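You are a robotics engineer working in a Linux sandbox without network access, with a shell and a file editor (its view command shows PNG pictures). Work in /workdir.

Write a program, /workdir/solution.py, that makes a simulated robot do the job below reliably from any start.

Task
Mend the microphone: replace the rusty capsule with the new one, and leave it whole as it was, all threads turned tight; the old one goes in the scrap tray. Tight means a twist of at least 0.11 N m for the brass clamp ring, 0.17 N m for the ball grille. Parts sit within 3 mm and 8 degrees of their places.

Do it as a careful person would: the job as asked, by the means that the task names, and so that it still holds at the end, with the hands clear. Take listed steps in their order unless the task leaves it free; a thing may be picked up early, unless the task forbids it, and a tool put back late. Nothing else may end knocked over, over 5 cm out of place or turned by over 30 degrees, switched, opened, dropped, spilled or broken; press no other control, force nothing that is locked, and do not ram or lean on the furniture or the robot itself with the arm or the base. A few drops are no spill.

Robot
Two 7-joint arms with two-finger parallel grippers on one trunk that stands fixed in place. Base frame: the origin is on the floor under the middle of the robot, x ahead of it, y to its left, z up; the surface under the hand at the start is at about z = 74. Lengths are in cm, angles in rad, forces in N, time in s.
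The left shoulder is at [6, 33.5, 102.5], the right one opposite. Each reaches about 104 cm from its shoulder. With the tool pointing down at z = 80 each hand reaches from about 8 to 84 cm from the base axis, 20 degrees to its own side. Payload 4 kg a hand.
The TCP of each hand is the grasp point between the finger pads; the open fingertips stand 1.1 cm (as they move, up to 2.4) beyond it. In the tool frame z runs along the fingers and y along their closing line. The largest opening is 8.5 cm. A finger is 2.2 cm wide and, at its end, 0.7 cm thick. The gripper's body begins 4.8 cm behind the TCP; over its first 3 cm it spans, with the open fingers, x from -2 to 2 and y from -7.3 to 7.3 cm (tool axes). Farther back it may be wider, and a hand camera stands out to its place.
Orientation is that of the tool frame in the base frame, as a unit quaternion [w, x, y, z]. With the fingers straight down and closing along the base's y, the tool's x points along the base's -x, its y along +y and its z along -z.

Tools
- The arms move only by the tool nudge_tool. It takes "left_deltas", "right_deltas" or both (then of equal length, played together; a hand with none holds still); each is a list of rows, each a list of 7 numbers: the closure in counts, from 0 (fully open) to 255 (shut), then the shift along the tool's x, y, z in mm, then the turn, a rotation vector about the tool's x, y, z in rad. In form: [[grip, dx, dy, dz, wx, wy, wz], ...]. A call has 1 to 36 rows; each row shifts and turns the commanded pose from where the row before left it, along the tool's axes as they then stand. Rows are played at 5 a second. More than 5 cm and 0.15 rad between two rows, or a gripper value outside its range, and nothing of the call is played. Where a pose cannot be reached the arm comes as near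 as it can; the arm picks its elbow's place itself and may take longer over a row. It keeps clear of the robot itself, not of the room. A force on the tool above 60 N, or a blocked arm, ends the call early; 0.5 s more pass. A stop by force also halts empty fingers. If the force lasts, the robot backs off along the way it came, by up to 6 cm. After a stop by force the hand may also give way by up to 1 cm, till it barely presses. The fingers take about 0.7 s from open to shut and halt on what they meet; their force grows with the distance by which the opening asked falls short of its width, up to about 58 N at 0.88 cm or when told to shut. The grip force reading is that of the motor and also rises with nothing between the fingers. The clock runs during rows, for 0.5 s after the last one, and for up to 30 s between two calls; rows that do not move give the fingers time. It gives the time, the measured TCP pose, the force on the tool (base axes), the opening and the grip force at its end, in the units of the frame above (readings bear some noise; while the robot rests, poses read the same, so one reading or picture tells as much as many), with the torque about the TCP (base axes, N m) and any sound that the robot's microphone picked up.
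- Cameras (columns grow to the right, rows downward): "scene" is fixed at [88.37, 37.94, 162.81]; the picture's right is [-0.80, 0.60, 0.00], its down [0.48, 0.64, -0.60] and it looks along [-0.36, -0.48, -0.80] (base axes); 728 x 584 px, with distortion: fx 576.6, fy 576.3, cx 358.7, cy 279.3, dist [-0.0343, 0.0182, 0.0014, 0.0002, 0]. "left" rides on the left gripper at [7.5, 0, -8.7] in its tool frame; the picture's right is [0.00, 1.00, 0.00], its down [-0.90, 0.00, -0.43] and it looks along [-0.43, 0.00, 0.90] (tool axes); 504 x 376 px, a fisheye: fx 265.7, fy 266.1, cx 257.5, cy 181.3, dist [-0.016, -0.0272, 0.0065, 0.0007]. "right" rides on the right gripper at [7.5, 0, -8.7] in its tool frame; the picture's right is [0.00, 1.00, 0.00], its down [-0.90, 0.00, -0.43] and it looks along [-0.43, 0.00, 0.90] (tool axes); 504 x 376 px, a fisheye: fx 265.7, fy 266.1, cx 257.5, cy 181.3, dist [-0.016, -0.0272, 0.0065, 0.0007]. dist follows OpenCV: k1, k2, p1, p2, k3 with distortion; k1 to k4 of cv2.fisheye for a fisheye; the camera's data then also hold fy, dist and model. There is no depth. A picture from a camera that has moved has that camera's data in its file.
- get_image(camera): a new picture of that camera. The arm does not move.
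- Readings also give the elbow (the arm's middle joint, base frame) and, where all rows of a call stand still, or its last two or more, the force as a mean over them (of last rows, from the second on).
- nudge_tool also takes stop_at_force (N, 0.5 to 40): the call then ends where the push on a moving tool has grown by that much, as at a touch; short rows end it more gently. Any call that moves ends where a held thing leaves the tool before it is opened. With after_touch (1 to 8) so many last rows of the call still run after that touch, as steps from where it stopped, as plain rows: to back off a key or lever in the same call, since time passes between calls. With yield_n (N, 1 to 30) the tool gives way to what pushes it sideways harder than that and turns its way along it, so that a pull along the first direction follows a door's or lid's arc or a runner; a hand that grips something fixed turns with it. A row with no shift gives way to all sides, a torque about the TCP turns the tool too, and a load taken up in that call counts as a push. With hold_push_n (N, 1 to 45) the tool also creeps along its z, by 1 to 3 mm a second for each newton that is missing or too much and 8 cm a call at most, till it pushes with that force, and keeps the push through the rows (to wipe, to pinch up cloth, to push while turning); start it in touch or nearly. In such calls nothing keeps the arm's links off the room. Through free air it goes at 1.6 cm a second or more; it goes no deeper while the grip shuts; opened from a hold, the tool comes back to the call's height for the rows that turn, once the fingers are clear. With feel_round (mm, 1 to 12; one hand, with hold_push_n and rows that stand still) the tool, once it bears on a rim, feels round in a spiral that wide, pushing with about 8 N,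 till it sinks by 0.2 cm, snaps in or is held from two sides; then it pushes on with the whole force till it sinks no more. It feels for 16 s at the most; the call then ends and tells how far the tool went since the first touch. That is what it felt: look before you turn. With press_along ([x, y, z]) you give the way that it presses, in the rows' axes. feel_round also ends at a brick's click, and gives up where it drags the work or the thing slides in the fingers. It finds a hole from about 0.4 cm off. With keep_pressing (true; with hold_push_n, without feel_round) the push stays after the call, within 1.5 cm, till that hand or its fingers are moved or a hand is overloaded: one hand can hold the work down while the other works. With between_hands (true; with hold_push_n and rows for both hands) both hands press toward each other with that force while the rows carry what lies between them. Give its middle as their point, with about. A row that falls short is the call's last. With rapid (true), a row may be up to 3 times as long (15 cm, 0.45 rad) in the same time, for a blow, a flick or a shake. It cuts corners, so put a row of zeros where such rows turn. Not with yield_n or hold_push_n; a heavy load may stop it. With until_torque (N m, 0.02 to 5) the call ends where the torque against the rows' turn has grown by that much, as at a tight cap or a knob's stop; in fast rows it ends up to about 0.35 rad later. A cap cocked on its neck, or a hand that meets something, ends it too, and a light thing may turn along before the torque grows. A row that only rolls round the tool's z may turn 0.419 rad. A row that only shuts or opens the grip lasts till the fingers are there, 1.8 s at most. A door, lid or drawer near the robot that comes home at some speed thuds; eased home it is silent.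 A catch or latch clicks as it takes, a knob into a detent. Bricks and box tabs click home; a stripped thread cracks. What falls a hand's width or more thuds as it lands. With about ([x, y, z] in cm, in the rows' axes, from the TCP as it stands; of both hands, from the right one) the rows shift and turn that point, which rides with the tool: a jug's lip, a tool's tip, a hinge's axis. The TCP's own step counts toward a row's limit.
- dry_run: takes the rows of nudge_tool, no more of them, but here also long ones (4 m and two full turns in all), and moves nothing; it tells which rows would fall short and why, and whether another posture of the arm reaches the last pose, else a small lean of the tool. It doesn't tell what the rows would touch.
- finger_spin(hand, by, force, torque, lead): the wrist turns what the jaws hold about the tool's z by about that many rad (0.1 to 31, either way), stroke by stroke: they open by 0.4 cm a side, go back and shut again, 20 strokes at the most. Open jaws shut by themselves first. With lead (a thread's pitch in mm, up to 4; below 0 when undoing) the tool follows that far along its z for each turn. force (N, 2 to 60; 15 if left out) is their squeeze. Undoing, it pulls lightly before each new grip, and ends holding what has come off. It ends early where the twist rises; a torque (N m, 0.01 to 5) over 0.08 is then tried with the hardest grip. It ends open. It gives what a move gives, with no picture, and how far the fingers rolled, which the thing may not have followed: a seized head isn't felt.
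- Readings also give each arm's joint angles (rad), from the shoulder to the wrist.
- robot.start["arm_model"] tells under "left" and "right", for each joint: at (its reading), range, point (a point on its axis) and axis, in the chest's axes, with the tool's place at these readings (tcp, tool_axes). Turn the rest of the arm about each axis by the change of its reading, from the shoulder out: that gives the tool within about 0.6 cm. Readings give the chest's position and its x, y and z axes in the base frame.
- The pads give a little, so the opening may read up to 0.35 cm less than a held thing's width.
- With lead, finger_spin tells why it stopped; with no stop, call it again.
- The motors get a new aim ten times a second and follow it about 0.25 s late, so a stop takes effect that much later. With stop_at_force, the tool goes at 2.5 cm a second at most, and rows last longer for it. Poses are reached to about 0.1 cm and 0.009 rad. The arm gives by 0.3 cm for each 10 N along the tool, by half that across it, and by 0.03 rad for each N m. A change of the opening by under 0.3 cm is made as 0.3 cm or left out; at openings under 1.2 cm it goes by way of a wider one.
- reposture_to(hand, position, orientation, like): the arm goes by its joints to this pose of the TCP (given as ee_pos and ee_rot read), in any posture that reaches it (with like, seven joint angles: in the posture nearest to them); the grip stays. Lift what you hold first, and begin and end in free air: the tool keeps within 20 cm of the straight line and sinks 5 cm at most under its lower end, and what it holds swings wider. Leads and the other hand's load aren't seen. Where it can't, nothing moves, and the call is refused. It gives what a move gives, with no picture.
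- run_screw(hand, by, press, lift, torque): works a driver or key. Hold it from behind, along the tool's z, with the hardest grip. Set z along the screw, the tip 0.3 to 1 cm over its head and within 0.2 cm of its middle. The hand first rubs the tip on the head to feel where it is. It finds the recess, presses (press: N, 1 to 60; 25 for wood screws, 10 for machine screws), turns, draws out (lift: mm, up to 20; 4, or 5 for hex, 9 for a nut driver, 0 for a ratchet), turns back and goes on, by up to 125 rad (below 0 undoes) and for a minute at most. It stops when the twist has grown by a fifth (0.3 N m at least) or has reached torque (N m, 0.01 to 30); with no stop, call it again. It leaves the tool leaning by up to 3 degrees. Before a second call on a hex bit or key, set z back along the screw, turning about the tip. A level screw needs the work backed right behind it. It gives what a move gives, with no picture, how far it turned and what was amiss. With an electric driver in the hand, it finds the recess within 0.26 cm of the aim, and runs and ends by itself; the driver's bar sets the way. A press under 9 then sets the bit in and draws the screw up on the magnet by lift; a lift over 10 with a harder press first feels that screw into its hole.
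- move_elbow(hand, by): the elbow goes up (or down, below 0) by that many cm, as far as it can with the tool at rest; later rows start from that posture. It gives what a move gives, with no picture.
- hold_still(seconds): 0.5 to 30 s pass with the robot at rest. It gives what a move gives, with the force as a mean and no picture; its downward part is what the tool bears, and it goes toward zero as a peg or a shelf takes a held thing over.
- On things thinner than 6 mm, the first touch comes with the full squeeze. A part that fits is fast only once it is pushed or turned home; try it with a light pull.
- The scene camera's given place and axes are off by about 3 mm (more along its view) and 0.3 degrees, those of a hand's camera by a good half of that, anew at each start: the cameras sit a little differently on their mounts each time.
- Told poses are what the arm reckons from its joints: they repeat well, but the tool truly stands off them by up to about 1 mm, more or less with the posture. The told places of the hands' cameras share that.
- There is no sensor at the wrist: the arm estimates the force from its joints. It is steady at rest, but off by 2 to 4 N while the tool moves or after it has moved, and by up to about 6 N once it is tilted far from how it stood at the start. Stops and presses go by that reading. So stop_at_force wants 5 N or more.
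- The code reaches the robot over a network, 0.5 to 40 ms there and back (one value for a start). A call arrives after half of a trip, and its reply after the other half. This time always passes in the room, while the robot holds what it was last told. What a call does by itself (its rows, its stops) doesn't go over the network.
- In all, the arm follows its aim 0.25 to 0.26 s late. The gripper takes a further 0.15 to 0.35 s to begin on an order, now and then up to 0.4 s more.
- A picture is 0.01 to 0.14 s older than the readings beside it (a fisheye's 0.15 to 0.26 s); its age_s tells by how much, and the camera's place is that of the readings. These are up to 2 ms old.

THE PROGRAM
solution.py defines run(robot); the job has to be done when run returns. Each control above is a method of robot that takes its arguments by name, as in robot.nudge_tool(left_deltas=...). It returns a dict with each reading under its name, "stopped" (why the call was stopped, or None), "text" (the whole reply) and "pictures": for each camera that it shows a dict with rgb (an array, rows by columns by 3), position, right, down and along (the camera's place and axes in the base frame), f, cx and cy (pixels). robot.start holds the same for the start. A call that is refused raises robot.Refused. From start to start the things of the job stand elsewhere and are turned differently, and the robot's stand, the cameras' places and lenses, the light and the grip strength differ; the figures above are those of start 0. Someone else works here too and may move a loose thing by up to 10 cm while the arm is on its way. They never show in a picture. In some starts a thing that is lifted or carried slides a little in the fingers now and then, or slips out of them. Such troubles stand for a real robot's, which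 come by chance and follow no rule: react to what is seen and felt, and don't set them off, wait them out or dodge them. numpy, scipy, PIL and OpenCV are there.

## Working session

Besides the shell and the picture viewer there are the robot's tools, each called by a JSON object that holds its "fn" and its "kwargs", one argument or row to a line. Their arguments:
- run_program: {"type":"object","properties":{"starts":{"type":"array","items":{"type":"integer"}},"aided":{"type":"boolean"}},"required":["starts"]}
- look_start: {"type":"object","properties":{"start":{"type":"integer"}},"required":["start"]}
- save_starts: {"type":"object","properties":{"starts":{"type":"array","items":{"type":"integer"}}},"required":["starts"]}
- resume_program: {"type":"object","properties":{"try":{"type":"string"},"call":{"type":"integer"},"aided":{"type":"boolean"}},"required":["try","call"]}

Start 0 reads:
clock: 0.0
left_ee_pos: [42.67, 17.11, 112.76]
left_ee_rot: [0.0, 0.0, 1.0, 0.0]
left_contact_force: [0.0, 0.0, 0.0]
left_torque: [0.0, 0.0, 0.0]
left_opening: 8.52
left_finger_force: 0.0
left_joint angles: [0.002, 0.246, -0.543, 1.351, 0.126, 1.58, 2.611]
left_elbow: [15.92, 33.6, 143.4]
right_ee_pos: [34.07, -15.91, 116.64]
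right_ee_rot: [0.0, 0.0, 1.0, 0.0]
right_contact_force: [0.0, 0.0, 0.0]
right_torque: [0.0, 0.0, 0.0]
right_opening: 8.52
right_finger_force: 0.0
right_joint angles: [0.307, 0.045, -0.251, 1.429, 0.012, 1.669, 2.585]
right_elbow: [7.82, -33.01, 144.5]
chest position: [-0.01, 0.0, 102.49]
chest axes: [[1.0, 0.0, 0.0], [0.0, 1.0, 0.0], [0.0, 0.0, 1.0]]
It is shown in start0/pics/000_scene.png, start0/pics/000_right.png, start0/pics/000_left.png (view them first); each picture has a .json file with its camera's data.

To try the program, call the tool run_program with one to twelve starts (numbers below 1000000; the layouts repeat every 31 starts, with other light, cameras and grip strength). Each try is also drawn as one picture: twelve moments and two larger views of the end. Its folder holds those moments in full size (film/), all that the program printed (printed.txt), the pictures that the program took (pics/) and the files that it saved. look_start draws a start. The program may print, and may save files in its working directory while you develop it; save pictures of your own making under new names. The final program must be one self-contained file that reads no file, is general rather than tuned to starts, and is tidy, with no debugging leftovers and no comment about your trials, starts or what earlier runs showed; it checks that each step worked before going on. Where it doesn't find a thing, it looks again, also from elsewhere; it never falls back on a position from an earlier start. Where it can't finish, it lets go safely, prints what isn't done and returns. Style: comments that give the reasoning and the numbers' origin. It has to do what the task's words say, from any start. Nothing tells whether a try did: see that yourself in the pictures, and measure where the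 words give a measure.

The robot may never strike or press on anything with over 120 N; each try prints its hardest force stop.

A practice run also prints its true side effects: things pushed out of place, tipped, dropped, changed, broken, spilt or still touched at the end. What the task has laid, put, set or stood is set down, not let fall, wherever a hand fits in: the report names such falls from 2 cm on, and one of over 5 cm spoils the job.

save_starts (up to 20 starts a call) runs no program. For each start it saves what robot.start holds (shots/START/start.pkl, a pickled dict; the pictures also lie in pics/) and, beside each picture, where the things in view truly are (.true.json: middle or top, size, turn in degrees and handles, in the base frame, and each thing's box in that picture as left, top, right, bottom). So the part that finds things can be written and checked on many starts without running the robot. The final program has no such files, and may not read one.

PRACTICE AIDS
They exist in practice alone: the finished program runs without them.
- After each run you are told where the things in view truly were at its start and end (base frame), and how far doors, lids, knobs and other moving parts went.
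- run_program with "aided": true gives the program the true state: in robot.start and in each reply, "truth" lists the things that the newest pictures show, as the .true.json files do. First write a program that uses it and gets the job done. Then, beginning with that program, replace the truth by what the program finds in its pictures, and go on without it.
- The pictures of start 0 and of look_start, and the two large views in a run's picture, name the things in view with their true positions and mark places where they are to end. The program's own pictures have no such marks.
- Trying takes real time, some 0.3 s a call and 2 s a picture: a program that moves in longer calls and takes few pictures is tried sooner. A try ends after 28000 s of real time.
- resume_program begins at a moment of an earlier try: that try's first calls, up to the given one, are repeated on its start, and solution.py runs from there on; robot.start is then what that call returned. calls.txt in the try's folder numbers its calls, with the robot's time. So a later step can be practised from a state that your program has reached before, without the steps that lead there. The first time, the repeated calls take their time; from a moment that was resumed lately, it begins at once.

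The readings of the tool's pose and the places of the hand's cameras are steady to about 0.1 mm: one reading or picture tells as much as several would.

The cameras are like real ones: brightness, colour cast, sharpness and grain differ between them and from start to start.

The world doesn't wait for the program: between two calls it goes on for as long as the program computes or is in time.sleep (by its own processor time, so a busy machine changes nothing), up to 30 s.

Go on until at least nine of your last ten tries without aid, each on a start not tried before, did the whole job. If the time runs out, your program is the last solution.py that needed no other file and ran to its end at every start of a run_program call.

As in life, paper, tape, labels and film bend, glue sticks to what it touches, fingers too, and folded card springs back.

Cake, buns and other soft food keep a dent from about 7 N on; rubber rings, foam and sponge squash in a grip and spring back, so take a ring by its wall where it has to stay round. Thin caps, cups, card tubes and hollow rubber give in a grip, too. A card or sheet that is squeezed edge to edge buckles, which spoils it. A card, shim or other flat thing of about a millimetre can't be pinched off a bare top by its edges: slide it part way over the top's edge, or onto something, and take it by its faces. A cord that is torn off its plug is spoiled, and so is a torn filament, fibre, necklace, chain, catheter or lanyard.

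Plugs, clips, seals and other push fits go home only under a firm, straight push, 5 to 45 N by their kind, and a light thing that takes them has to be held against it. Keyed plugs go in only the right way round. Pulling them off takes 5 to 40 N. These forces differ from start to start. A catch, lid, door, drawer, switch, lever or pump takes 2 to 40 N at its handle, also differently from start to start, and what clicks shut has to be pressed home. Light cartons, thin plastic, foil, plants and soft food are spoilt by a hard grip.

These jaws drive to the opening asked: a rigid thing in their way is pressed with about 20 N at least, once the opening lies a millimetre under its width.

```bash
cd /workdir && ls -laR . | head -50 && cat start0/pics/*.json; nproc; free -g; python3 -c "import cv2, scipy, numpy; print(cv2.__version__, scipy.__version__, numpy.__version__)"
```

```text
.:
total 16
drwxr-xr-x  4 agent agent 4096 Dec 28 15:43 .
drwxr-xr-x 22 root  root  4096 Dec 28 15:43 ..
drwxr-xr-x  2 agent agent 4096 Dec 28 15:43 pics
drwxr-xr-x  3 agent agent 4096 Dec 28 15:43 start0

./pics:
total 8
drwxr-xr-x 2 agent agent 4096 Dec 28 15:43 .
drwxr-xr-x 4 agent agent 4096 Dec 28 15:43 ..

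./start0:
total 12
drwxr-xr-x 3 agent agent 4096 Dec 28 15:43 .
drwxr-xr-x 4 agent agent 4096 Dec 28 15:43 ..
drwxr-xr-x 2 agent agent 4096 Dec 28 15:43 pics

./start0/pics:
total 1172
drwxr-xr-x 2 agent agent   4096 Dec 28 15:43 .
drwxr-xr-x 3 agent agent   4096 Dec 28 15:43 ..
-rw-r--r-- 1 agent agent    268 Jan  1  1970 000_left.json
-rw-r--r-- 1 agent agent 292701 Jan  1  1970 000_left.png
-rw-r--r-- 1 agent agent    271 Jan  1  1970 000_right.json
-rw-r--r-- 1 agent agent 297178 Jan  1  1970 000_right.png
-rw-r--r-- 1 agent agent    274 Jan  1  1970 000_scene.json
-rw-r--r-- 1 agent agent 583753 Jan  1  1970 000_scene.png
{"position": [35.18, 17.09, 121.47], "right": [0.0007, 1.0, 0.0002], "down": [0.903, -0.0007, 0.4296], "along": [0.4296, -0.0002, -0.903], "f": 265.7, "cx": 257.5, "cy": 181.3, "fy": 266.1, "dist": [-0.016, -0.0272, 0.0065, 0.0007], "model": "fisheye", "age_s": 0.192}{"position": [26.48, -15.78, 125.41], "right": [-0.0004, 1.0, -0.0001], "down": [0.9029, 0.0005, 0.4299], "along": [0.4299, 0.0002, -0.9029], "f": 265.7, "cx": 257.5, "cy": 181.3, "fy": 266.1, "dist": [-0.016, -0.0272, 0.0065, 0.0007], "model": "fisheye", "age_s": 0.187}{"position": [88.37, 37.94, 162.81], "right": [-0.7979, 0.6028, 0.0], "down": [0.4815, 0.6374, -0.6015], "along": [-0.3626, -0.4799, -0.7989], "f": 576.6, "cx": 358.7, "cy": 279.3, "fy": 576.3, "dist": [-0.0343, 0.0182, 0.0014, 0.0002, 0], "model": "radial", "age_s": 0.045}2
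               total        used        free      shared  buff/cache   available
Mem:               3           0           3           0           0           3
Swap:              0           0           0
4.12.0 1.16.1 2.3.5
```

View /workdir/start0/pics/000_scene.png

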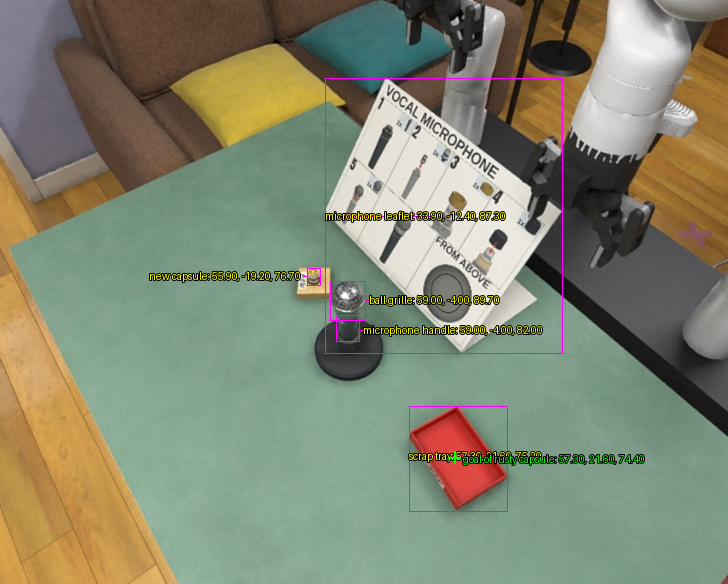

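View /workdir/start0/pics/000_right.png

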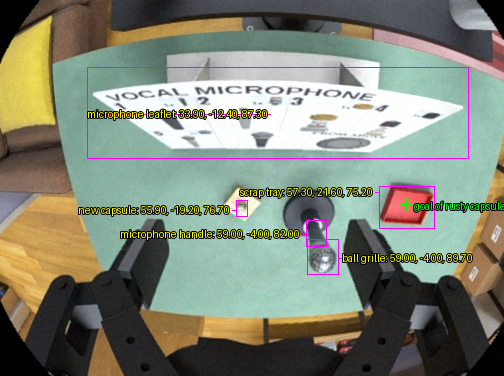

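View /workdir/start0/pics/000_left.png

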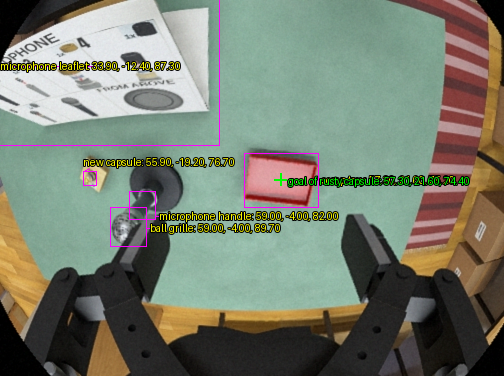

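{"fn": "save_starts", "kwargs": {
  "starts": [0,1,2,3,4,5,6,7,8,9,10,11,12,13,14,15]
}}

```text
shots/0: start.pkl, pics/000_scene.true.json, pics/000_right.true.json, pics/000_left.true.json
shots/1: start.pkl, pics/000_scene.true.json, pics/000_right.true.json, pics/000_left.true.json
shots/2: start.pkl, pics/000_scene.true.json, pics/000_right.true.json, pics/000_left.true.json
shots/3: start.pkl, pics/000_scene.true.json, pics/000_right.true.json, pics/000_left.true.json
shots/4: start.pkl, pics/000_scene.true.json, pics/000_right.true.json, pics/000_left.true.json
shots/5: start.pkl, pics/000_scene.true.json, pics/000_right.true.json, pics/000_left.true.json
shots/6: start.pkl, pics/000_scene.true.json, pics/000_right.true.json, pics/000_left.true.json
shots/7: start.pkl, pics/000_scene.true.json, pics/000_right.true.json, pics/000_left.true.json
shots/8: start.pkl, pics/000_scene.true.json, pics/000_right.true.json, pics/000_left.true.json
shots/9: start.pkl, pics/000_scene.true.json, pics/000_right.true.json, pics/000_left.true.json
shots/10: start.pkl, pics/000_scene.true.json, pics/000_right.true.json, pics/000_left.true.json
shots/11: start.pkl, pics/000_scene.true.json, pics/000_right.true.json, pics/000_left.true.json
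shots/12: start.pkl, pics/000_scene.true.json, pics/000_right.true.json, pics/000_left.true.json
shots/13: start.pkl, pics/000_scene.true.json, pics/000_right.true.json, pics/000_left.true.json
shots/14: start.pkl, pics/000_scene.true.json, pics/000_right.true.json, pics/000_left.true.json
shots/15: start.pkl, pics/000_scene.true.json, pics/000_right.true.json, pics/000_left.true.json
```

{"fn": "save_starts", "kwargs": {
  "starts": [16,17,18,19,20,21,22,23,24,25,26,27,28,29,30]
}}

```text
shots/16: start.pkl, pics/000_scene.true.json, pics/000_right.true.json, pics/000_left.true.json
shots/17: start.pkl, pics/000_scene.true.json, pics/000_right.true.json, pics/000_left.true.json
shots/18: start.pkl, pics/000_scene.true.json, pics/000_right.true.json, pics/000_left.true.json
shots/19: start.pkl, pics/000_scene.true.json, pics/000_right.true.json, pics/000_left.true.json
shots/20: start.pkl, pics/000_scene.true.json, pics/000_right.true.json, pics/000_left.true.json
shots/21: start.pkl, pics/000_scene.true.json, pics/000_right.true.json, pics/000_left.true.json
shots/22: start.pkl, pics/000_scene.true.json, pics/000_right.true.json, pics/000_left.true.json
shots/23: start.pkl, pics/000_scene.true.json, pics/000_right.true.json, pics/000_left.true.json
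shots/24: start.pkl, pics/000_scene.true.json, pics/000_right.true.json, pics/000_left.true.json
shots/25: start.pkl, pics/000_scene.true.json, pics/000_right.true.json, pics/000_left.true.json
shots/26: start.pkl, pics/000_scene.true.json, pics/000_right.true.json, pics/000_left.true.json
shots/27: start.pkl, pics/000_scene.true.json, pics/000_right.true.json, pics/000_left.true.json
shots/28: start.pkl, pics/000_scene.true.json, pics/000_right.true.json, pics/000_left.true.json
shots/29: start.pkl, pics/000_scene.true.json, pics/000_right.true.json, pics/000_left.true.json
shots/30: start.pkl, pics/000_scene.true.json, pics/000_right.true.json, pics/000_left.true.json
```

```bash
cd /workdir && ls -R shots/0; cat shots/0/pics/000_scene.true.json; python3 -c "
import pickle
d=pickle.load(open('shots/0/start.pkl','rb'))
for k,v in d.items():
    if k=='pictures':
        for c,p in v.items(): print(c,{a:(b if a!='rgb' else b.shape) for a,b in p.items()})
    else: print(k,repr(v))
"
```

```text
shots/0:
pics
start.pkl

shots/0/pics:
000_left.json
000_left.png
000_left.true.json
000_right.json
000_right.png
000_right.true.json
000_scene.json
000_scene.png
000_scene.true.json
{"time_s": 0.0, "things": [{"name": "new capsule", "centre": [55.9, -19.2, 76.7], "size": [2.4, 2.4, 3.6], "yaw": 54.0, "tilt": 0, "foot_top_z": [74.9, 78.5], "box": [307, 268, 320, 285]}, {"name": "ball grille", "centre": [59.0, -4.0, 89.7], "size": [5.1, 5.1, 5.7], "yaw": 90.0, "tilt": 0, "foot_top_z": [86.8, 92.6], "box": [330, 281, 365, 320]}, {"name": "scrap tray", "top": [57.3, 21.6, 74.4], "size": [12.0, 8.0], "yaw": 82.0}, {"name": "microphone leaflet", "centre": [33.9, -12.4, 87.3], "size": [42.0, 19.3, 26.5], "yaw": 89.0, "tilt": 0, "foot_top_z": [74.0, 100.5], "box": [325, 78, 562, 353]},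 {"name": "microphone handle", "centre": [59.0, -4.0, 82.0], "size": [3.8, 3.8, 12.8], "yaw": 90.0, "tilt": 0, "foot_top_z": [75.6, 88.4], "box": [336, 315, 359, 341]}, {"name": "scrap tray", "centre": [57.3, 21.6, 75.2], "size": [13.0, 9.0, 2.5], "yaw": 82.0, "tilt": 0, "foot_top_z": [74.0, 76.5], "box": [409, 406, 507, 511]}]}stopped None
text 'clock: 0.0\nleft_ee_pos: [42.67, 17.11, 112.76]\nleft_ee_rot: [0.0, 0.0, 1.0, 0.0]\nleft_contact_force: [0.0, 0.0, 0.0]\nleft_torque: [0.0, 0.0, 0.0]\nleft_opening: 8.52\nleft_finger_force: 0.0\nleft_joint angles: [0.002, 0.246, -0.543, 1.351, 0.126, 1.58, 2.611]\nleft_elbow: [15.92, 33.6, 143.4]\nright_ee_pos: [34.07, -15.91, 116.64]\nright_ee_rot: [0.0, 0.0, 1.0, 0.0]\nright_contact_force: [0.0, 0.0, 0.0]\nright_torque: [0.0, 0.0, 0.0]\nright_opening: 8.52\nright_finger_force: 0.0\nright_joint angles: [0.307, 0.045, -0.251, 1.429, 0.012, 1.669, 2.585]\nright_elbow: [7.82, -33.01, 144.5]\nchest position: [-0.01, 0.0, 102.49]\nchest axes: [[1.0, 0.0, 0.0], [0.0, 1.0, 0.0], [0.0, 0.0, 1.0]]'
clock 0.0
left_ee_pos [42.67, 17.11, 112.76]
left_ee_rot [0.0, 0.0, 1.0, 0.0]
left_contact_force [0.0, 0.0, 0.0]
left_torque [0.0, 0.0, 0.0]
left_opening 8.52
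left_finger_force 0.0
left_joint angles [0.002, 0.246, -0.543, 1.351, 0.126, 1.58, 2.611]
left_elbow [15.92, 33.6, 143.4]
right_ee_pos [34.07, -15.91, 116.64]
right_ee_rot [0.0, 0.0, 1.0, 0.0]
right_contact_force [0.0, 0.0, 0.0]
right_torque [0.0, 0.0, 0.0]
right_opening 8.52
right_finger_force 0.0
right_joint angles [0.307, 0.045, -0.251, 1.429, 0.012, 1.669, 2.585]
right_elbow [7.82, -33.01, 144.5]
chest position [-0.01, 0.0, 102.49]
chest axes [[1.0, 0.0, 0.0], [0.0, 1.0, 0.0], [0.0, 0.0, 1.0]]
scene {'position': array([ 88.37,  37.94, 162.81]), 'right': array([-0.7979,  0.6028,  0.    ]), 'down': array([ 0.4815,  0.6374, -0.6015]), 'along': array([-0.3626, -0.4799, -0.7989]), 'f': 576.6, 'cx': 358.7, 'cy': 279.3, 'fy': 576.3, 'dist': array([-0.0343,  0.0182,  0.0014,  0.0002,  0.    ]), 'model': 'radial', 'age_s': 0.045, 'rgb': (584, 728, 3)}
right {'position': array([ 26.48, -15.78, 125.41]), 'right': array([-4.e-04,  1.e+00, -1.e-04]), 'down': array([9.029e-01, 5.000e-04, 4.299e-01]), 'along': array([ 4.299e-01,  2.000e-04, -9.029e-01]), 'f': 265.7, 'cx': 257.5, 'cy': 181.3, 'fy': 266.1, 'dist': array([-0.016 , -0.0272,  0.0065,  0.0007]), 'model': 'fisheye', 'age_s': 0.187, 'rgb': (376, 504, 3)}
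left {'position': array([ 35.18,  17.09, 121.47]), 'right': array([7.e-04, 1.e+00, 2.e-04]), 'down': array([ 9.030e-01, -7.000e-04,  4.296e-01]), 'along': array([ 4.296e-01, -2.000e-04, -9.030e-01]), 'f': 265.7, 'cx': 257.5, 'cy': 181.3, 'fy': 266.1, 'dist': array([-0.016 , -0.0272,  0.0065,  0.0007]), 'model': 'fisheye', 'age_s': 0.192, 'rgb': (376, 504, 3)}
arm_model {'left': {'at': [0.00192, 0.24557, -0.54332, 1.35123, 0.12566, 1.579, 2.61101], 'range': [[-3.05433, 3.05433], [-2.19911, 2.19911], [-3.05433, 3.05433], [0.03491, 2.53073], [-3.05433, 3.05433], [-2.04204, 2.04204], [-3.05433, 3.05433]], 'point': [[6.0, 33.0, -12.84], [6.0, 33.54, 0.0], [11.12, 34.16, 20.41], [15.91, 33.61, 40.89], [33.56, 22.51, 41.14], [42.69, 17.13, 41.23], [42.67, 17.11, 24.48]], 'axis': [[0.0, 0.0, -1.0], [0.002, 1.0, 0.0], [0.2431, -0.0005, 0.97], [0.5032, 0.855, -0.1257], [0.8623, -0.5063, 0.0082], [0.5064, 0.8623, -0.0004], [-0.0003, -0.0002, -1.0]], 'slides': [False, False, False, False, False, False, False], 'tcp': [42.67, 17.11, 10.28], 'tool_axes': [[-1.0, 0.0003, 0.0003], [0.0003, 1.0, -0.0002], [-0.0003, -0.0002, -1.0]]}, 'right': {'at': [0.30735, 0.04555, -0.2508, 1.4289, 0.01187, 1.66888, 2.58553], 'range': [[-3.05433, 3.05433], [-2.19911, 2.19911], [-3.05433, 3.05433], [0.03491, 2.53073], [-3.05433, 3.05433], [-2.04204, 2.04204], [-3.05433, 3.05433]], 'point': [[6.0, -33.0, -12.84], [6.16, -33.51, 0.0], [7.27, -33.83, 21.02], [7.84, -33.0, 42.04], [25.11, -21.49, 44.08], [34.05, -15.91, 45.12], [34.05, -15.9, 28.37]], 'axis': [[0.0, 0.0, 1.0], [-0.3026, 0.9531, 0.0], [-0.0434, -0.0138, -0.999], [-0.5295, 0.8482, 0.0113], [-0.8448, -0.5261, -0.0977], [-0.5285, 0.8489, -0.0005], [0.0, 0.0005, 1.0]], 'slides': [False, False, False, False, False, False, False], 'tcp': [34.05, -15.91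, 14.17], 'tool_axes': [[-1.0, -0.0007, 0.0], [-0.0007, 1.0, -0.0005], [0.0, -0.0005, -1.0]]}}
```

```bash
cd /workdir && python3 -c "
import pickle,json
for s in range(31):
    d=pickle.load(open(f'shots/{s}/start.pkl','rb'))
    T={}
    for c in ['scene','left','right']:
        for t in json.load(open(f'shots/{s}/pics/000_{c}.true.json'))['things']:
            if 'centre' in t: T[t['name']]=t
    print(s,'L',d['left_ee_pos'],d['left_ee_rot'],'R',d['right_ee_pos'],'cam',d['pictures']['scene']['position'], d['chest position'])
    for n,t in sorted(T.items()): print('    ',n,t['centre'],t['size'],t['yaw'],t['foot_top_z'])
" | head -220
```

```text
0 L [42.67, 17.11, 112.76] [0.0, 0.0, 1.0, 0.0] R [34.07, -15.91, 116.64] cam [ 88.37  37.94 162.81] [-0.01, 0.0, 102.49]
     ball grille [59.0, -4.0, 89.7] [5.1, 5.1, 5.7] 90.0 [86.8, 92.6]
     microphone handle [59.0, -4.0, 82.0] [3.8, 3.8, 12.8] 90.0 [75.6, 88.4]
     microphone leaflet [33.9, -12.4, 87.3] [42.0, 19.3, 26.5] 89.0 [74.0, 100.5]
     new capsule [55.9, -19.2, 76.7] [2.4, 2.4, 3.6] 54.0 [74.9, 78.5]
     scrap tray [57.3, 21.6, 75.2] [13.0, 9.0, 2.5] 82.0 [74.0, 76.5]
1 L [40.48, 21.88, 110.45] [0.003, -0.003, 1.0, -0.001] R [42.38, -17.84, 113.04] cam [123.31  85.49 159.49] [0.01, 0.0, 102.48]
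     ball grille [64.0, 1.0, 89.7] [5.1, 5.1, 5.7] 90.0 [86.8, 92.6]
     microphone handle [64.0, 1.0, 82.0] [3.8, 3.8, 12.8] 90.0 [75.6, 88.4]
     microphone leaflet [38.0, -1.3, 87.3] [42.0, 19.3, 26.5] 93.0 [74.0, 100.5]
     new capsule [66.9, -14.6, 76.7] [2.4, 2.4, 3.6] 75.0 [74.9, 78.5]
2 L [34.49, 15.05, 116.2] [0.001, 0.0, 1.0, -0.001] R [41.32, -20.22, 113.89] cam [105.33 -26.98 160.73] [0.0, 0.02, 102.47]
     ball grille [64.0, 1.0, 89.7] [5.1, 5.1, 5.7] 90.0 [86.8, 92.6]
     microphone handle [64.0, 1.0, 82.0] [3.8, 3.8, 12.8] 90.0 [75.6, 88.4]
     microphone leaflet [42.8, -0.8, 87.3] [42.0, 19.3, 26.5] 101.0 [74.0, 100.5]
     new capsule [63.0, -11.1, 76.7] [2.4, 2.4, 3.6] 62.0 [74.9, 78.5]
3 L [43.56, 14.56, 110.35] [-0.001, 0.0, 1.0, 0.001] R [40.93, -20.96, 109.12] cam [ 85.36 -70.67 135.87] [0.02, 0.01, 102.49]
     ball grille [59.0, -9.0, 89.7] [5.1, 5.1, 5.7] 90.0 [86.8, 92.6]
     capsule block [62.2, -28.2, 74.9] [6.0, 6.0, 1.8] 71.0 [74.0, 75.8]
     microphone handle [59.0, -9.0, 82.0] [3.8, 3.8, 12.8] 90.0 [75.6, 88.4]
     microphone leaflet [38.3, -4.9, 87.3] [42.0, 19.3, 26.5] 85.0 [74.0, 100.5]
     new capsule [62.2, -28.2, 76.7] [2.4, 2.4, 3.6] 71.0 [74.9, 78.5]
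     scrap tray [61.9, 16.6, 75.2] [13.0, 9.0, 2.5] 68.0 [74.0, 76.5]
     service stand [59.0, -9.0, 76.8] [12.0, 12.0, 5.6] 90.0 [74.0, 79.6]
4 L [44.29, 12.4, 107.5] [0.0, 0.0, 1.0, 0.0] R [34.86, -14.01, 116.23] cam [ 77.9  -46.34 163.56] [0.0, -0.02, 102.5]
     ball grille [59.0, -4.0, 89.7] [5.1, 5.1, 5.7] 90.0 [86.8, 92.6]
     microphone handle [59.0, -4.0, 82.0] [3.8, 3.8, 12.8] 90.0 [75.6, 88.4]
     microphone leaflet [36.2, -12.0, 87.3] [42.0, 19.3, 26.5] 80.0 [74.0, 100.5]
     new capsule [64.3, -20.7, 76.7] [2.4, 2.4, 3.6] 94.0 [74.9, 78.5]
     scrap tray [64.3, 17.6, 75.2] [13.0, 9.0, 2.5] 109.0 [74.0, 76.5]
     service stand [59.0, -4.0, 76.8] [12.0, 12.0, 5.6] 90.0 [74.0, 79.6]
5 L [36.93, 7.14, 114.92] [0.0, -0.001, 1.0, 0.0] R [38.69, -24.9, 115.52] cam [ 81.41  64.33 140.93] [0.01, -0.01, 102.47]
     ball grille [59.0, -9.0, 89.7] [5.1, 5.1, 5.7] 90.0 [86.8, 92.6]
     microphone handle [59.0, -9.0, 82.0] [3.8, 3.8, 12.8] 90.0 [75.6, 88.4]
     microphone leaflet [36.9, -10.4, 87.3] [42.0, 19.3, 26.5] 97.0 [74.0, 100.5]
     new capsule [63.8, -24.1, 76.7] [2.4, 2.4, 3.6] 100.0 [74.9, 78.5]
6 L [43.35, 15.28, 109.62] [0.0, -0.001, 1.0, 0.0] R [44.87, -30.68, 111.67] cam [ 86.85 -61.45 150.32] [0.01, 0.0, 102.49]
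     ball grille [59.0, -9.0, 89.7] [5.1, 5.1, 5.7] 90.0 [86.8, 92.6]
     capsule block [61.8, -24.3, 74.9] [6.0, 6.0, 1.8] 61.0 [74.0, 75.8]
     microphone handle [59.0, -9.0, 82.0] [3.8, 3.8, 12.8] 90.0 [75.6, 88.4]
     microphone leaflet [36.5, -5.1, 87.3] [42.0, 19.3, 26.5] 79.0 [74.0, 100.5]
     new capsule [61.8, -24.3, 76.7] [2.4, 2.4, 3.6] 61.0 [74.9, 78.5]
     scrap tray [62.1, 11.8, 75.2] [13.0, 9.0, 2.5] 76.0 [74.0, 76.5]
     service stand [59.0, -9.0, 76.8] [12.0, 12.0, 5.6] 90.0 [74.0, 79.6]
7 L [44.78, 10.37, 107.69] [0.0, 0.0, 1.0, 0.0] R [39.39, -23.7, 113.82] cam [120.31 -78.43 161.48] [-0.0, -0.01, 102.48]
     ball grille [59.0, -9.0, 89.7] [5.1, 5.1, 5.7] 90.0 [86.8, 92.6]
     capsule block [59.9, -22.9, 74.9] [6.0, 6.0, 1.8] 110.0 [74.0, 75.8]
     microphone handle [59.0, -9.0, 82.0] [3.8, 3.8, 12.8] 90.0 [75.6, 88.4]
     microphone leaflet [39.0, -11.8, 87.3] [42.0, 19.3, 26.5] 90.0 [74.0, 100.5]
     new capsule [59.9, -22.9, 76.7] [2.4, 2.4, 3.6] 110.0 [74.9, 78.5]
     scrap tray [59.7, 14.5, 75.2] [13.0, 9.0, 2.5] 102.0 [74.0, 76.5]
     service stand [59.0, -9.0, 76.8] [12.0, 12.0, 5.6] 90.0 [74.0, 79.6]
8 L [42.94, 16.53, 113.47] [0.0, 0.0, 1.0, 0.0] R [42.12, -18.46, 110.09] cam [105.51  72.97 176.51] [-0.0, 0.01, 102.47]
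     ball grille [59.0, -4.0, 89.7] [5.1, 5.1, 5.7] 90.0 [86.8, 92.6]
     capsule block [61.0, -17.2, 74.9] [6.0, 6.0, 1.8] 70.0 [74.0, 75.8]
     microphone handle [59.0, -4.0, 82.0] [3.8, 3.8, 12.8] 90.0 [75.6, 88.4]
     microphone leaflet [36.6, -1.5, 87.3] [42.0, 19.3, 26.5] 103.0 [74.0, 100.5]
     new capsule [61.0, -17.2, 76.7] [2.4, 2.4, 3.6] 70.0 [74.9, 78.5]
     scrap tray [63.2, 17.1, 75.2] [13.0, 9.0, 2.5] 57.0 [74.0, 76.5]
     service stand [59.0, -4.0, 76.8] [12.0, 12.0, 5.6] 90.0 [74.0, 79.6]
9 L [37.18, 5.55, 116.81] [0.001, 0.001, 1.0, 0.001] R [46.03, -28.81, 109.36] cam [102.12  27.21 163.28] [0.0, -0.01, 102.48]
     ball grille [69.0, -14.0, 89.7] [5.1, 5.1, 5.7] 90.0 [86.8, 92.6]
     capsule block [70.9, -30.6, 74.9] [6.0, 6.0, 1.8] 81.0 [74.0, 75.8]
     microphone handle [69.0, -14.0, 82.0] [3.8, 3.8, 12.8] 90.0 [75.6, 88.4]
     microphone leaflet [49.6, -9.0, 87.3] [42.0, 19.3, 26.5] 92.0 [74.0, 100.5]
     new capsule [70.9, -30.6, 76.7] [2.4, 2.4, 3.6] 81.0 [74.9, 78.5]
     service stand [69.0, -14.0, 76.8] [12.0, 12.0, 5.6] 90.0 [74.0, 79.6]
10 L [42.92, 16.52, 108.33] [0.001, -0.001, 1.0, 0.001] R [42.73, -16.98, 110.88] cam [ 92.76 -55.77 146.39] [0.01, 0.01, 102.47]
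     ball grille [59.0, -4.0, 89.7] [5.1, 5.1, 5.7] 90.0 [86.8, 92.6]
     capsule block [62.0, -19.1, 74.9] [6.0, 6.0, 1.8] 89.0 [74.0, 75.8]
     microphone handle [59.0, -4.0, 82.0] [3.8, 3.8, 12.8] 90.0 [75.6, 88.4]
     microphone leaflet [36.6, -4.8, 87.3] [42.0, 19.3, 26.5] 80.0 [74.0, 100.5]
     new capsule [62.0, -19.1, 76.7] [2.4, 2.4, 3.6] 89.0 [74.9, 78.5]
     scrap tray [60.0, 17.4, 75.2] [13.0, 9.0, 2.5] 57.0 [74.0, 76.5]
     service stand [59.0, -4.0, 76.8] [12.0, 12.0, 5.6] 90.0 [74.0, 79.6]
11 L [44.25, 12.59, 111.65] [0.0, 0.0, 1.0, 0.0] R [35.02, -13.76, 116.63] cam [ 96.21  37.2  158.63] [0.01, -0.01, 102.48]
     ball grille [59.0, -4.0, 89.7] [5.1, 5.1, 5.7] 90.0 [86.8, 92.6]
     microphone handle [59.0, -4.0, 82.0] [3.8, 3.8, 12.8] 90.0 [75.6, 88.4]
     microphone leaflet [36.6, -1.9, 87.3] [42.0, 19.3, 26.5] 82.0 [74.0, 100.5]
     new capsule [57.7, -22.8, 76.7] [2.4, 2.4, 3.6] 90.0 [74.9, 78.5]
     scrap tray [58.4, 20.9, 75.2] [13.0, 9.0, 2.5] 57.0 [74.0, 76.5]
     service stand [59.0, -4.0, 76.8] [12.0, 12.0, 5.6] 90.0 [74.0, 79.6]
12 L [39.99, 22.69, 109.87] [0.0, 0.0, 1.0, 0.0] R [43.77, -14.05, 107.47] cam [ 96.76  66.25 143.98] [0.01, -0.01, 102.48]
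     ball grille [59.0, 6.0, 89.7] [5.1, 5.1, 5.7] 90.0 [86.8, 92.6]
     capsule block [63.9, -13.8, 74.9] [6.0, 6.0, 1.8] 101.0 [74.0, 75.8]
     microphone handle [59.0, 6.0, 82.0] [3.8, 3.8, 12.8] 90.0 [75.6, 88.4]
     microphone leaflet [35.0, 16.9, 87.3] [42.0, 19.3, 26.5] 83.0 [74.0, 100.5]
     new capsule [63.9, -13.8, 76.7] [2.4, 2.4, 3.6] 101.0 [74.9, 78.5]
     scrap tray [64.0, 29.0, 75.2] [13.0, 9.0, 2.5] 79.0 [74.0, 76.5]
     service stand [59.0, 6.0, 76.8] [12.0, 12.0, 5.6] 90.0 [74.0, 79.6]
13 L [54.04, 5.9, 108.66] [0.0, 0.0, 1.0, 0.0] R [47.27, -26.97, 107.74] cam [ 97.81 -61.58 150.53] [-0.0, -0.01, 102.46]
     ball grille [64.0, -14.0, 89.7] [5.1, 5.1, 5.7] 90.0 [86.8, 92.6]
     capsule block [61.2, -33.0, 74.9] [6.0, 6.0, 1.8] 122.0 [74.0, 75.8]
     microphone handle [64.0, -14.0, 82.0] [3.8, 3.8, 12.8] 90.0 [75.6, 88.4]
     microphone leaflet [44.2, -4.4, 87.3] [42.0, 19.3, 26.5] 83.0 [74.0, 100.5]
     new capsule [61.2, -33.0, 76.7] [2.4, 2.4, 3.6] 122.0 [74.9, 78.5]
     scrap tray [64.4, 3.5, 75.2] [13.0, 9.0, 2.5] 71.0 [74.0, 76.5]
     service stand [64.0, -14.0, 76.8] [12.0, 12.0, 5.6] 90.0 [74.0, 79.6]
14 L [37.97, 25.97, 113.2] [0.0, 0.0, 1.0, 0.0] R [36.89, -7.46, 114.63] cam [100.75 -45.61 140.23] [-0.01, 0.0, 102.49]
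     ball grille [59.0, 6.0, 89.7] [5.1, 5.1, 5.7] 90.0 [86.8, 92.6]
     microphone handle [59.0, 6.0, 82.0] [3.8, 3.8, 12.8] 90.0 [75.6, 88.4]
     microphone leaflet [38.5, 11.8, 87.3] [42.0, 19.3, 26.5] 81.0 [74.0, 100.5]
     new capsule [57.8, -13.1, 76.7] [2.4, 2.4, 3.6] 118.0 [74.9, 78.5]
15 L [53.86, 7.02, 112.35] [0.0, 0.001, 1.0, 0.0] R [39.12, -24.31, 114.42] cam [ 99.58  48.71 140.2 ] [0.01, 0.01, 102.48]
     ball grille [59.0, -14.0, 89.7] [5.1, 5.1, 5.7] 90.0 [86.8, 92.6]
     microphone handle [59.0, -14.0, 82.0] [3.8, 3.8, 12.8] 90.0 [75.6, 88.4]
     microphone leaflet [37.5, -7.7, 87.3] [42.0, 19.3, 26.5] 95.0 [74.0, 100.5]
     new capsule [63.3, -26.0, 76.7] [2.4, 2.4, 3.6] 67.0 [74.9, 78.5]
     scrap tray [62.3, 6.5, 75.2] [13.0, 9.0, 2.5] 89.0 [74.0, 76.5]
     service stand [59.0, -14.0, 76.8] [12.0, 12.0, 5.6] 90.0 [74.0, 79.6]
16 L [43.39, 15.17, 113.74] [0.001, -0.001, 1.0, 0.0] R [41.19, -20.49, 108.74] cam [ 98.82  53.29 140.03] [-0.01, 0.02, 102.48]
     ball grille [59.0, -4.0, 89.7] [5.1, 5.1, 5.7] 90.0 [86.8, 92.6]
     capsule block [60.0, -24.6, 74.9] [6.0, 6.0, 1.8] 111.0 [74.0, 75.8]
     microphone handle [59.0, -4.0, 82.0] [3.8, 3.8, 12.8] 90.0 [75.6, 88.4]
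     microphone leaflet [32.6, -5.9, 87.3] [42.0, 19.3, 26.5] 90.0 [74.0, 100.5]
     new capsule [60.0, -24.6, 76.7] [2.4, 2.4, 3.6] 111.0 [74.9, 78.5]
     scrap tray [52.7, 11.8, 75.2] [13.0, 9.0, 2.5] 75.0 [74.0, 76.5]
     service stand [59.0, -4.0, 76.8] [12.0, 12.0, 5.6] 90.0 [74.0, 79.6]
17 L [36.3, 9.87, 115.8] [0.0, 0.0, 1.0, -0.001] R [42.81, -16.86, 109.16] cam [ 90.23  55.82 145.95] [0.01, 0.01, 102.47]
     ball grille [59.0, -4.0, 89.7] [5.1, 5.1, 5.7] 90.0 [86.8, 92.6]
     capsule block [63.8, -15.8, 74.9] [6.0, 6.0, 1.8] 97.0 [74.0, 75.8]
     microphone handle [59.0, -4.0, 82.0] [3.8, 3.8, 12.8] 90.0 [75.6, 88.4]
     microphone leaflet [36.9, 1.4, 87.3] [42.0, 19.3, 26.5] 98.0 [74.0, 100.5]
     new capsule [63.8, -15.8, 76.7] [2.4, 2.4, 3.6] 97.0 [74.9, 78.5]
     service stand [59.0, -4.0, 76.8] [12.0, 12.0, 5.6] 90.0 [74.0, 79.6]
18 L [38.48, 25.07, 115.53] [0.0, 0.001, 1.0, 0.0] R [45.05, -9.03, 110.32] cam [ 91.53 -29.91 156.51] [-0.01, -0.01, 102.47]
     ball grille [59.0, 6.0, 89.7] [5.1, 5.1, 5.7] 90.0 [86.8, 92.6]
     capsule block [57.1, -10.9, 74.9] [6.0, 6.0, 1.8] 87.0 [74.0, 75.8]
     microphone handle [59.0, 6.0, 82.0] [3.8, 3.8, 12.8] 90.0 [75.6, 88.4]
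     microphone leaflet [37.3, 17.2, 87.3] [42.0, 19.3, 26.5] 86.0 [74.0, 100.5]
     new capsule [57.1, -10.9, 76.7] [2.4, 2.4, 3.6] 87.0 [74.9, 78.5]
     service stand [59.0, 6.0, 76.8] [12.0, 12.0, 5.6] 90.0 [74.0, 79.6]
19 L [35.89, 11.3, 117.5] [0.0, -0.001, 1.0, 0.0] R [40.09, -22.48, 116.04] cam [109.79  46.48 145.23] [0.0, -0.01, 102.47]
     ball grille [69.0, -9.0, 89.7] [5.1, 5.1, 5.7] 90.0 [86.8, 92.6]
     microphone leaflet [46.2, -10.0, 87.3] [42.0, 19.3, 26.5] 82.0 [74.0, 100.5]
     new capsule [66.4, -29.1, 76.7] [2.4, 2.4, 3.6] 71.0 [74.9, 78.5]
20 L [45.71, 4.97, 114.98] [0.0, 0.0, 1.0, 0.0] R [38.61, -25.02, 113.83] cam [101.99 -43.4  163.63] [0.01, -0.01, 102.49]
     ball grille [69.0, -14.0, 89.7] [5.1, 5.1, 5.7] 90.0 [86.8, 92.6]
     microphone handle [69.0, -14.0, 82.0] [3.8, 3.8, 12.8] 90.0 [75.6, 88.4]
     microphone leaflet [45.6, -16.5, 87.3] [42.0, 19.3, 26.5] 94.0 [74.0, 100.5]
     new capsule [72.5, -26.1, 76.7] [2.4, 2.4, 3.6] 56.0 [74.9, 78.5]
     scrap tray [63.6, 2.3, 75.2] [13.0, 9.0, 2.5] 84.0 [74.0, 76.5]
21 L [46.34, 28.34, 107.2] [0.001, 0.0, 1.0, -0.002] R [43.44, -15.14, 107.82] cam [128.81  72.97 171.89] [-0.01, -0.01, 102.49]
     ball grille [64.0, 6.0, 89.7] [5.1, 5.1, 5.7] 90.0 [86.8, 92.6]
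     capsule block [62.3, -10.7, 74.9] [6.0, 6.0, 1.8] 70.0 [74.0, 75.8]
     microphone handle [64.0, 6.0, 82.0] [3.8, 3.8, 12.8] 90.0 [75.6, 88.4]
     microphone leaflet [40.6, 9.0, 87.3] [42.0, 19.3, 26.5] 81.0 [74.0, 100.5]
     new capsule [62.3, -10.7, 76.7] [2.4, 2.4, 3.6] 70.0 [74.9, 78.5]
     scrap tray [64.4, 29.5, 75.2] [13.0, 9.0, 2.5] 77.0 [74.0, 76.5]
     service stand [64.0, 6.0, 76.8] [12.0, 12.0, 5.6] 90.0 [74.0, 79.6]
22 L [35.53, 12.33, 115.27] [0.0, 0.0, 1.0, 0.0] R [40.71, -21.39, 114.96] cam [107.48  49.56 151.29] [-0.03, -0.01, 102.46]
     ball grille [64.0, 1.0, 89.7] [5.1, 5.1, 5.7] 90.0 [86.8, 92.6]
     microphone handle [64.0, 1.0, 82.0] [3.8, 3.8, 12.8] 90.0 [75.6, 88.4]
     microphone leaflet [38.8, 8.4, 87.3] [42.0, 19.3, 26.5] 93.0 [74.0, 100.5]
     new capsule [62.0, -18.9, 76.7] [2.4, 2.4, 3.6] 55.0 [74.9, 78.5]
23 L [45.7, 4.81, 115.87] [0.0, -0.001, 1.0, 0.0] R [37.53, -26.61, 113.64] cam [ 99.38  30.2  156.51] [-0.01, 0.0, 102.48]
     ball grille [64.0, -14.0, 89.7] [5.1, 5.1, 5.7] 90.0 [86.8, 92.6]
     microphone handle [64.0, -14.0, 82.0] [3.8, 3.8, 12.8] 90.0 [75.6, 88.4]
     microphone leaflet [40.3, -20.2, 87.3] [42.0, 19.3, 26.5] 92.0 [74.0, 100.5]
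     new capsule [68.8, -27.1, 76.7] [2.4, 2.4, 3.6] 109.0 [74.9, 78.5]
24 L [45.19, 8.51, 112.67] [0.0, -0.001, 1.0, 0.0] R [46.64, -28.03, 109.35] cam [111.75 -63.7  145.14] [0.02, -0.0, 102.46]
     ball grille [69.0, -9.0, 89.7] [5.1, 5.1, 5.7] 90.0 [86.8, 92.6]
     capsule block [73.3, -26.0, 74.9] [6.0, 6.0, 1.8] 62.0 [74.0, 75.8]
     microphone handle [69.0, -9.0, 82.0] [3.8, 3.8, 12.8] 90.0 [75.6, 88.4]
     microphone leaflet [48.6, -21.1, 87.3] [42.0, 19.3, 26.5] 87.0 [74.0, 100.5]
     new capsule [73.3, -26.0, 76.7] [2.4, 2.4, 3.6] 62.0 [74.9, 78.5]
25 L [41.92, 18.87, 112.47] [0.0, 0.0, 1.0, 0.0] R [43.01, -16.31, 109.19] cam [110.61  59.92 142.48] [-0.0, 0.01, 102.48]
     ball grille [59.0, 6.0, 89.7] [5.1, 5.1, 5.7] 90.0 [86.8, 92.6]
     capsule block [63.6, -6.3, 74.9] [6.0, 6.0, 1.8] 84.0 [74.0, 75.8]
     microphone handle [59.0, 6.0, 82.0] [3.8, 3.8, 12.8] 90.0 [75.6, 88.4]
     microphone leaflet [33.0, -7.0, 87.3] [42.0, 19.3, 26.5] 89.0 [74.0, 100.5]
     new capsule [63.6, -6.3, 76.7] [2.4, 2.4, 3.6] 84.0 [74.9, 78.5]
     scrap tray [52.2, 25.6, 75.2] [13.0, 9.0, 2.5] 95.0 [74.0, 76.5]
     service stand [59.0, 6.0, 76.8] [12.0, 12.0, 5.6] 90.0 [74.0, 79.6]
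26 L [41.48, 19.92, 108.03] [0.001, 0.0, 1.0, 0.0] R [43.13, -15.86, 110.78] cam [ 94.8   53.89 150.6 ] [-0.0, 0.02, 102.48]
     ball grille [59.0, 1.0, 89.7] [5.1, 5.1, 5.7] 90.0 [86.8, 92.6]
     capsule block [60.1, -16.8, 74.9] [6.0, 6.0, 1.8] 81.0 [74.0, 75.8]
     microphone handle [59.0, 1.0, 82.0] [3.8, 3.8, 12.8] 90.0 [75.6, 88.4]
     microphone leaflet [37.8, 10.2, 87.3] [42.0, 19.3, 26.5] 97.0 [74.0, 100.5]
     new capsule [60.1, -16.8, 76.7] [2.4, 2.4, 3.6] 81.0 [74.9, 78.5]
     scrap tray [63.6, 17.9, 75.2] [13.0, 9.0, 2.5] 115.0 [74.0, 76.5]
     service stand [59.0, 1.0, 76.8] [12.0, 12.0, 5.6] 90.0 [74.0, 79.6]
27 L [44.45, 11.6, 112.9] [0.0, 0.0, 1.0, 0.0] R [38.52, -25.16, 115.4] cam [109.55  49.4  183.71] [-0.0, -0.01, 102.51]
     ball grille [59.0, -9.0, 89.7] [5.1, 5.1, 5.7] 90.0 [86.8, 92.6]
     capsule block [57.5, -28.4, 74.9] [6.0, 6.0, 1.8] 68.0 [74.0, 75.8]
     microphone handle [59.0, -9.0, 82.0] [3.8, 3.8, 12.8] 90.0 [75.6, 88.4]
     microphone leaflet [40.6, -6.8, 87.3] [42.0, 19.3, 26.5] 90.0 [74.0, 100.5]
     new capsule [57.5, -28.4, 76.7] [2.4, 2.4, 3.6] 68.0 [74.9, 78.5]
     scrap tray [59.9, 7.9, 75.2] [13.0, 9.0, 2.5] 78.0 [74.0, 76.5]
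28 L [44.41, 12.01, 108.36] [0.0, 0.0, 1.0, 0.0] R [34.33, -15.33, 116.46] cam [117.17  66.74 176.85] [0.0, -0.0, 102.48]
     ball grille [64.0, -4.0, 89.7] [5.1, 5.1, 5.7] 90.0 [86.8, 92.6]
     microphone handle [64.0, -4.0, 82.0] [3.8, 3.8, 12.8] 90.0 [75.6, 88.4]
     microphone leaflet [43.9, -2.9, 87.3] [42.0, 19.3, 26.5] 94.0 [74.0, 100.5]
     new capsule [60.9, -21.5, 76.7] [2.4, 2.4, 3.6] 72.0 [74.9, 78.5]
     scrap tray [68.6, 12.6, 75.2] [13.0, 9.0, 2.5] 72.0 [74.0, 76.5]
     service stand [64.0, -4.0, 76.8] [12.0, 12.0, 5.6] 90.0 [74.0, 79.6]
29 L [42.84, 16.73, 108.27] [0.0, -0.001, 1.0, -0.001] R [41.89, -18.86, 112.41] cam [ 84.2  63.4 150.5] [0.01, 0.01, 102.48]
     ball grille [64.0, -4.0, 89.7] [5.1, 5.1, 5.7] 90.0 [86.8, 92.6]
     microphone handle [64.0, -4.0, 82.0] [3.8, 3.8, 12.8] 90.0 [75.6, 88.4]
     microphone leaflet [41.0, 9.3, 87.3] [42.0, 19.3, 26.5] 94.0 [74.0, 100.5]
     new capsule [69.7, -15.9, 76.7] [2.4, 2.4, 3.6] 61.0 [74.9, 78.5]
     scrap tray [65.7, 14.4, 75.2] [13.0, 9.0, 2.5] 75.0 [74.0, 76.5]
     service stand [64.0, -4.0, 76.8] [12.0, 12.0, 5.6] 90.0 [74.0, 79.6]
30 L [35.94, 11.04, 117.31] [0.001, 0.001, 1.0, 0.0] R [45.2, -30.07, 107.56] cam [ 99.2   37.42 155.8 ] [-0.01, -0.0, 102.46]
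     ball grille [59.0, -9.0, 89.7] [5.1, 5.1, 5.7] 90.0 [86.8, 92.6]
     capsule block [63.0, -27.5, 74.9] [6.0, 6.0, 1.8] 123.0 [74.0, 75.8]
     microphone handle [59.0, -9.0, 82.0] [3.8, 3.8, 12.8] 90.0 [75.6, 88.4]
     microphone leaflet [34.0, -6.5, 87.3] [42.0, 19.3, 26.5] 83.0 [74.0, 100.5]
     new capsule [63.0, -27.5, 76.7] [2.4, 2.4, 3.6] 123.0 [74.9, 78.5]
     service stand [59.0, -9.0, 76.8] [12.0, 12.0, 5.6] 90.0 [74.0, 79.6]
```

```bash
cd /workdir && mkdir -p v && python3 -c "
import pickle,json,cv2,numpy as np
ims=[]
for s in range(12):
    d=pickle.load(open(f'shots/{s}/start.pkl','rb'))
    im=d['pictures']['scene']['rgb'][:,:,::-1].copy()
    cv2.putText(im,str(s),(10,30),0,1,(0,0,255),2)
    ims.append(cv2.resize(im,None,fx=.7,fy=.7,interpolation=cv2.INTER_AREA))
cv2.imwrite('v/m.png',np.vstack([np.hstack(ims[i*4:i*4+4]) for i in range(3)]))
d=pickle.load(open(f'shots/0/start.pkl','rb'))
im=d['pictures']['scene']['rgb'][:,:,::-1].copy()
cv2.imwrite('v/a.png',cv2.resize(im[70:390,280:580],None,fx=4,fy=4,interpolation=cv2.INTER_CUBIC))
"
```

```text
(no output)
```

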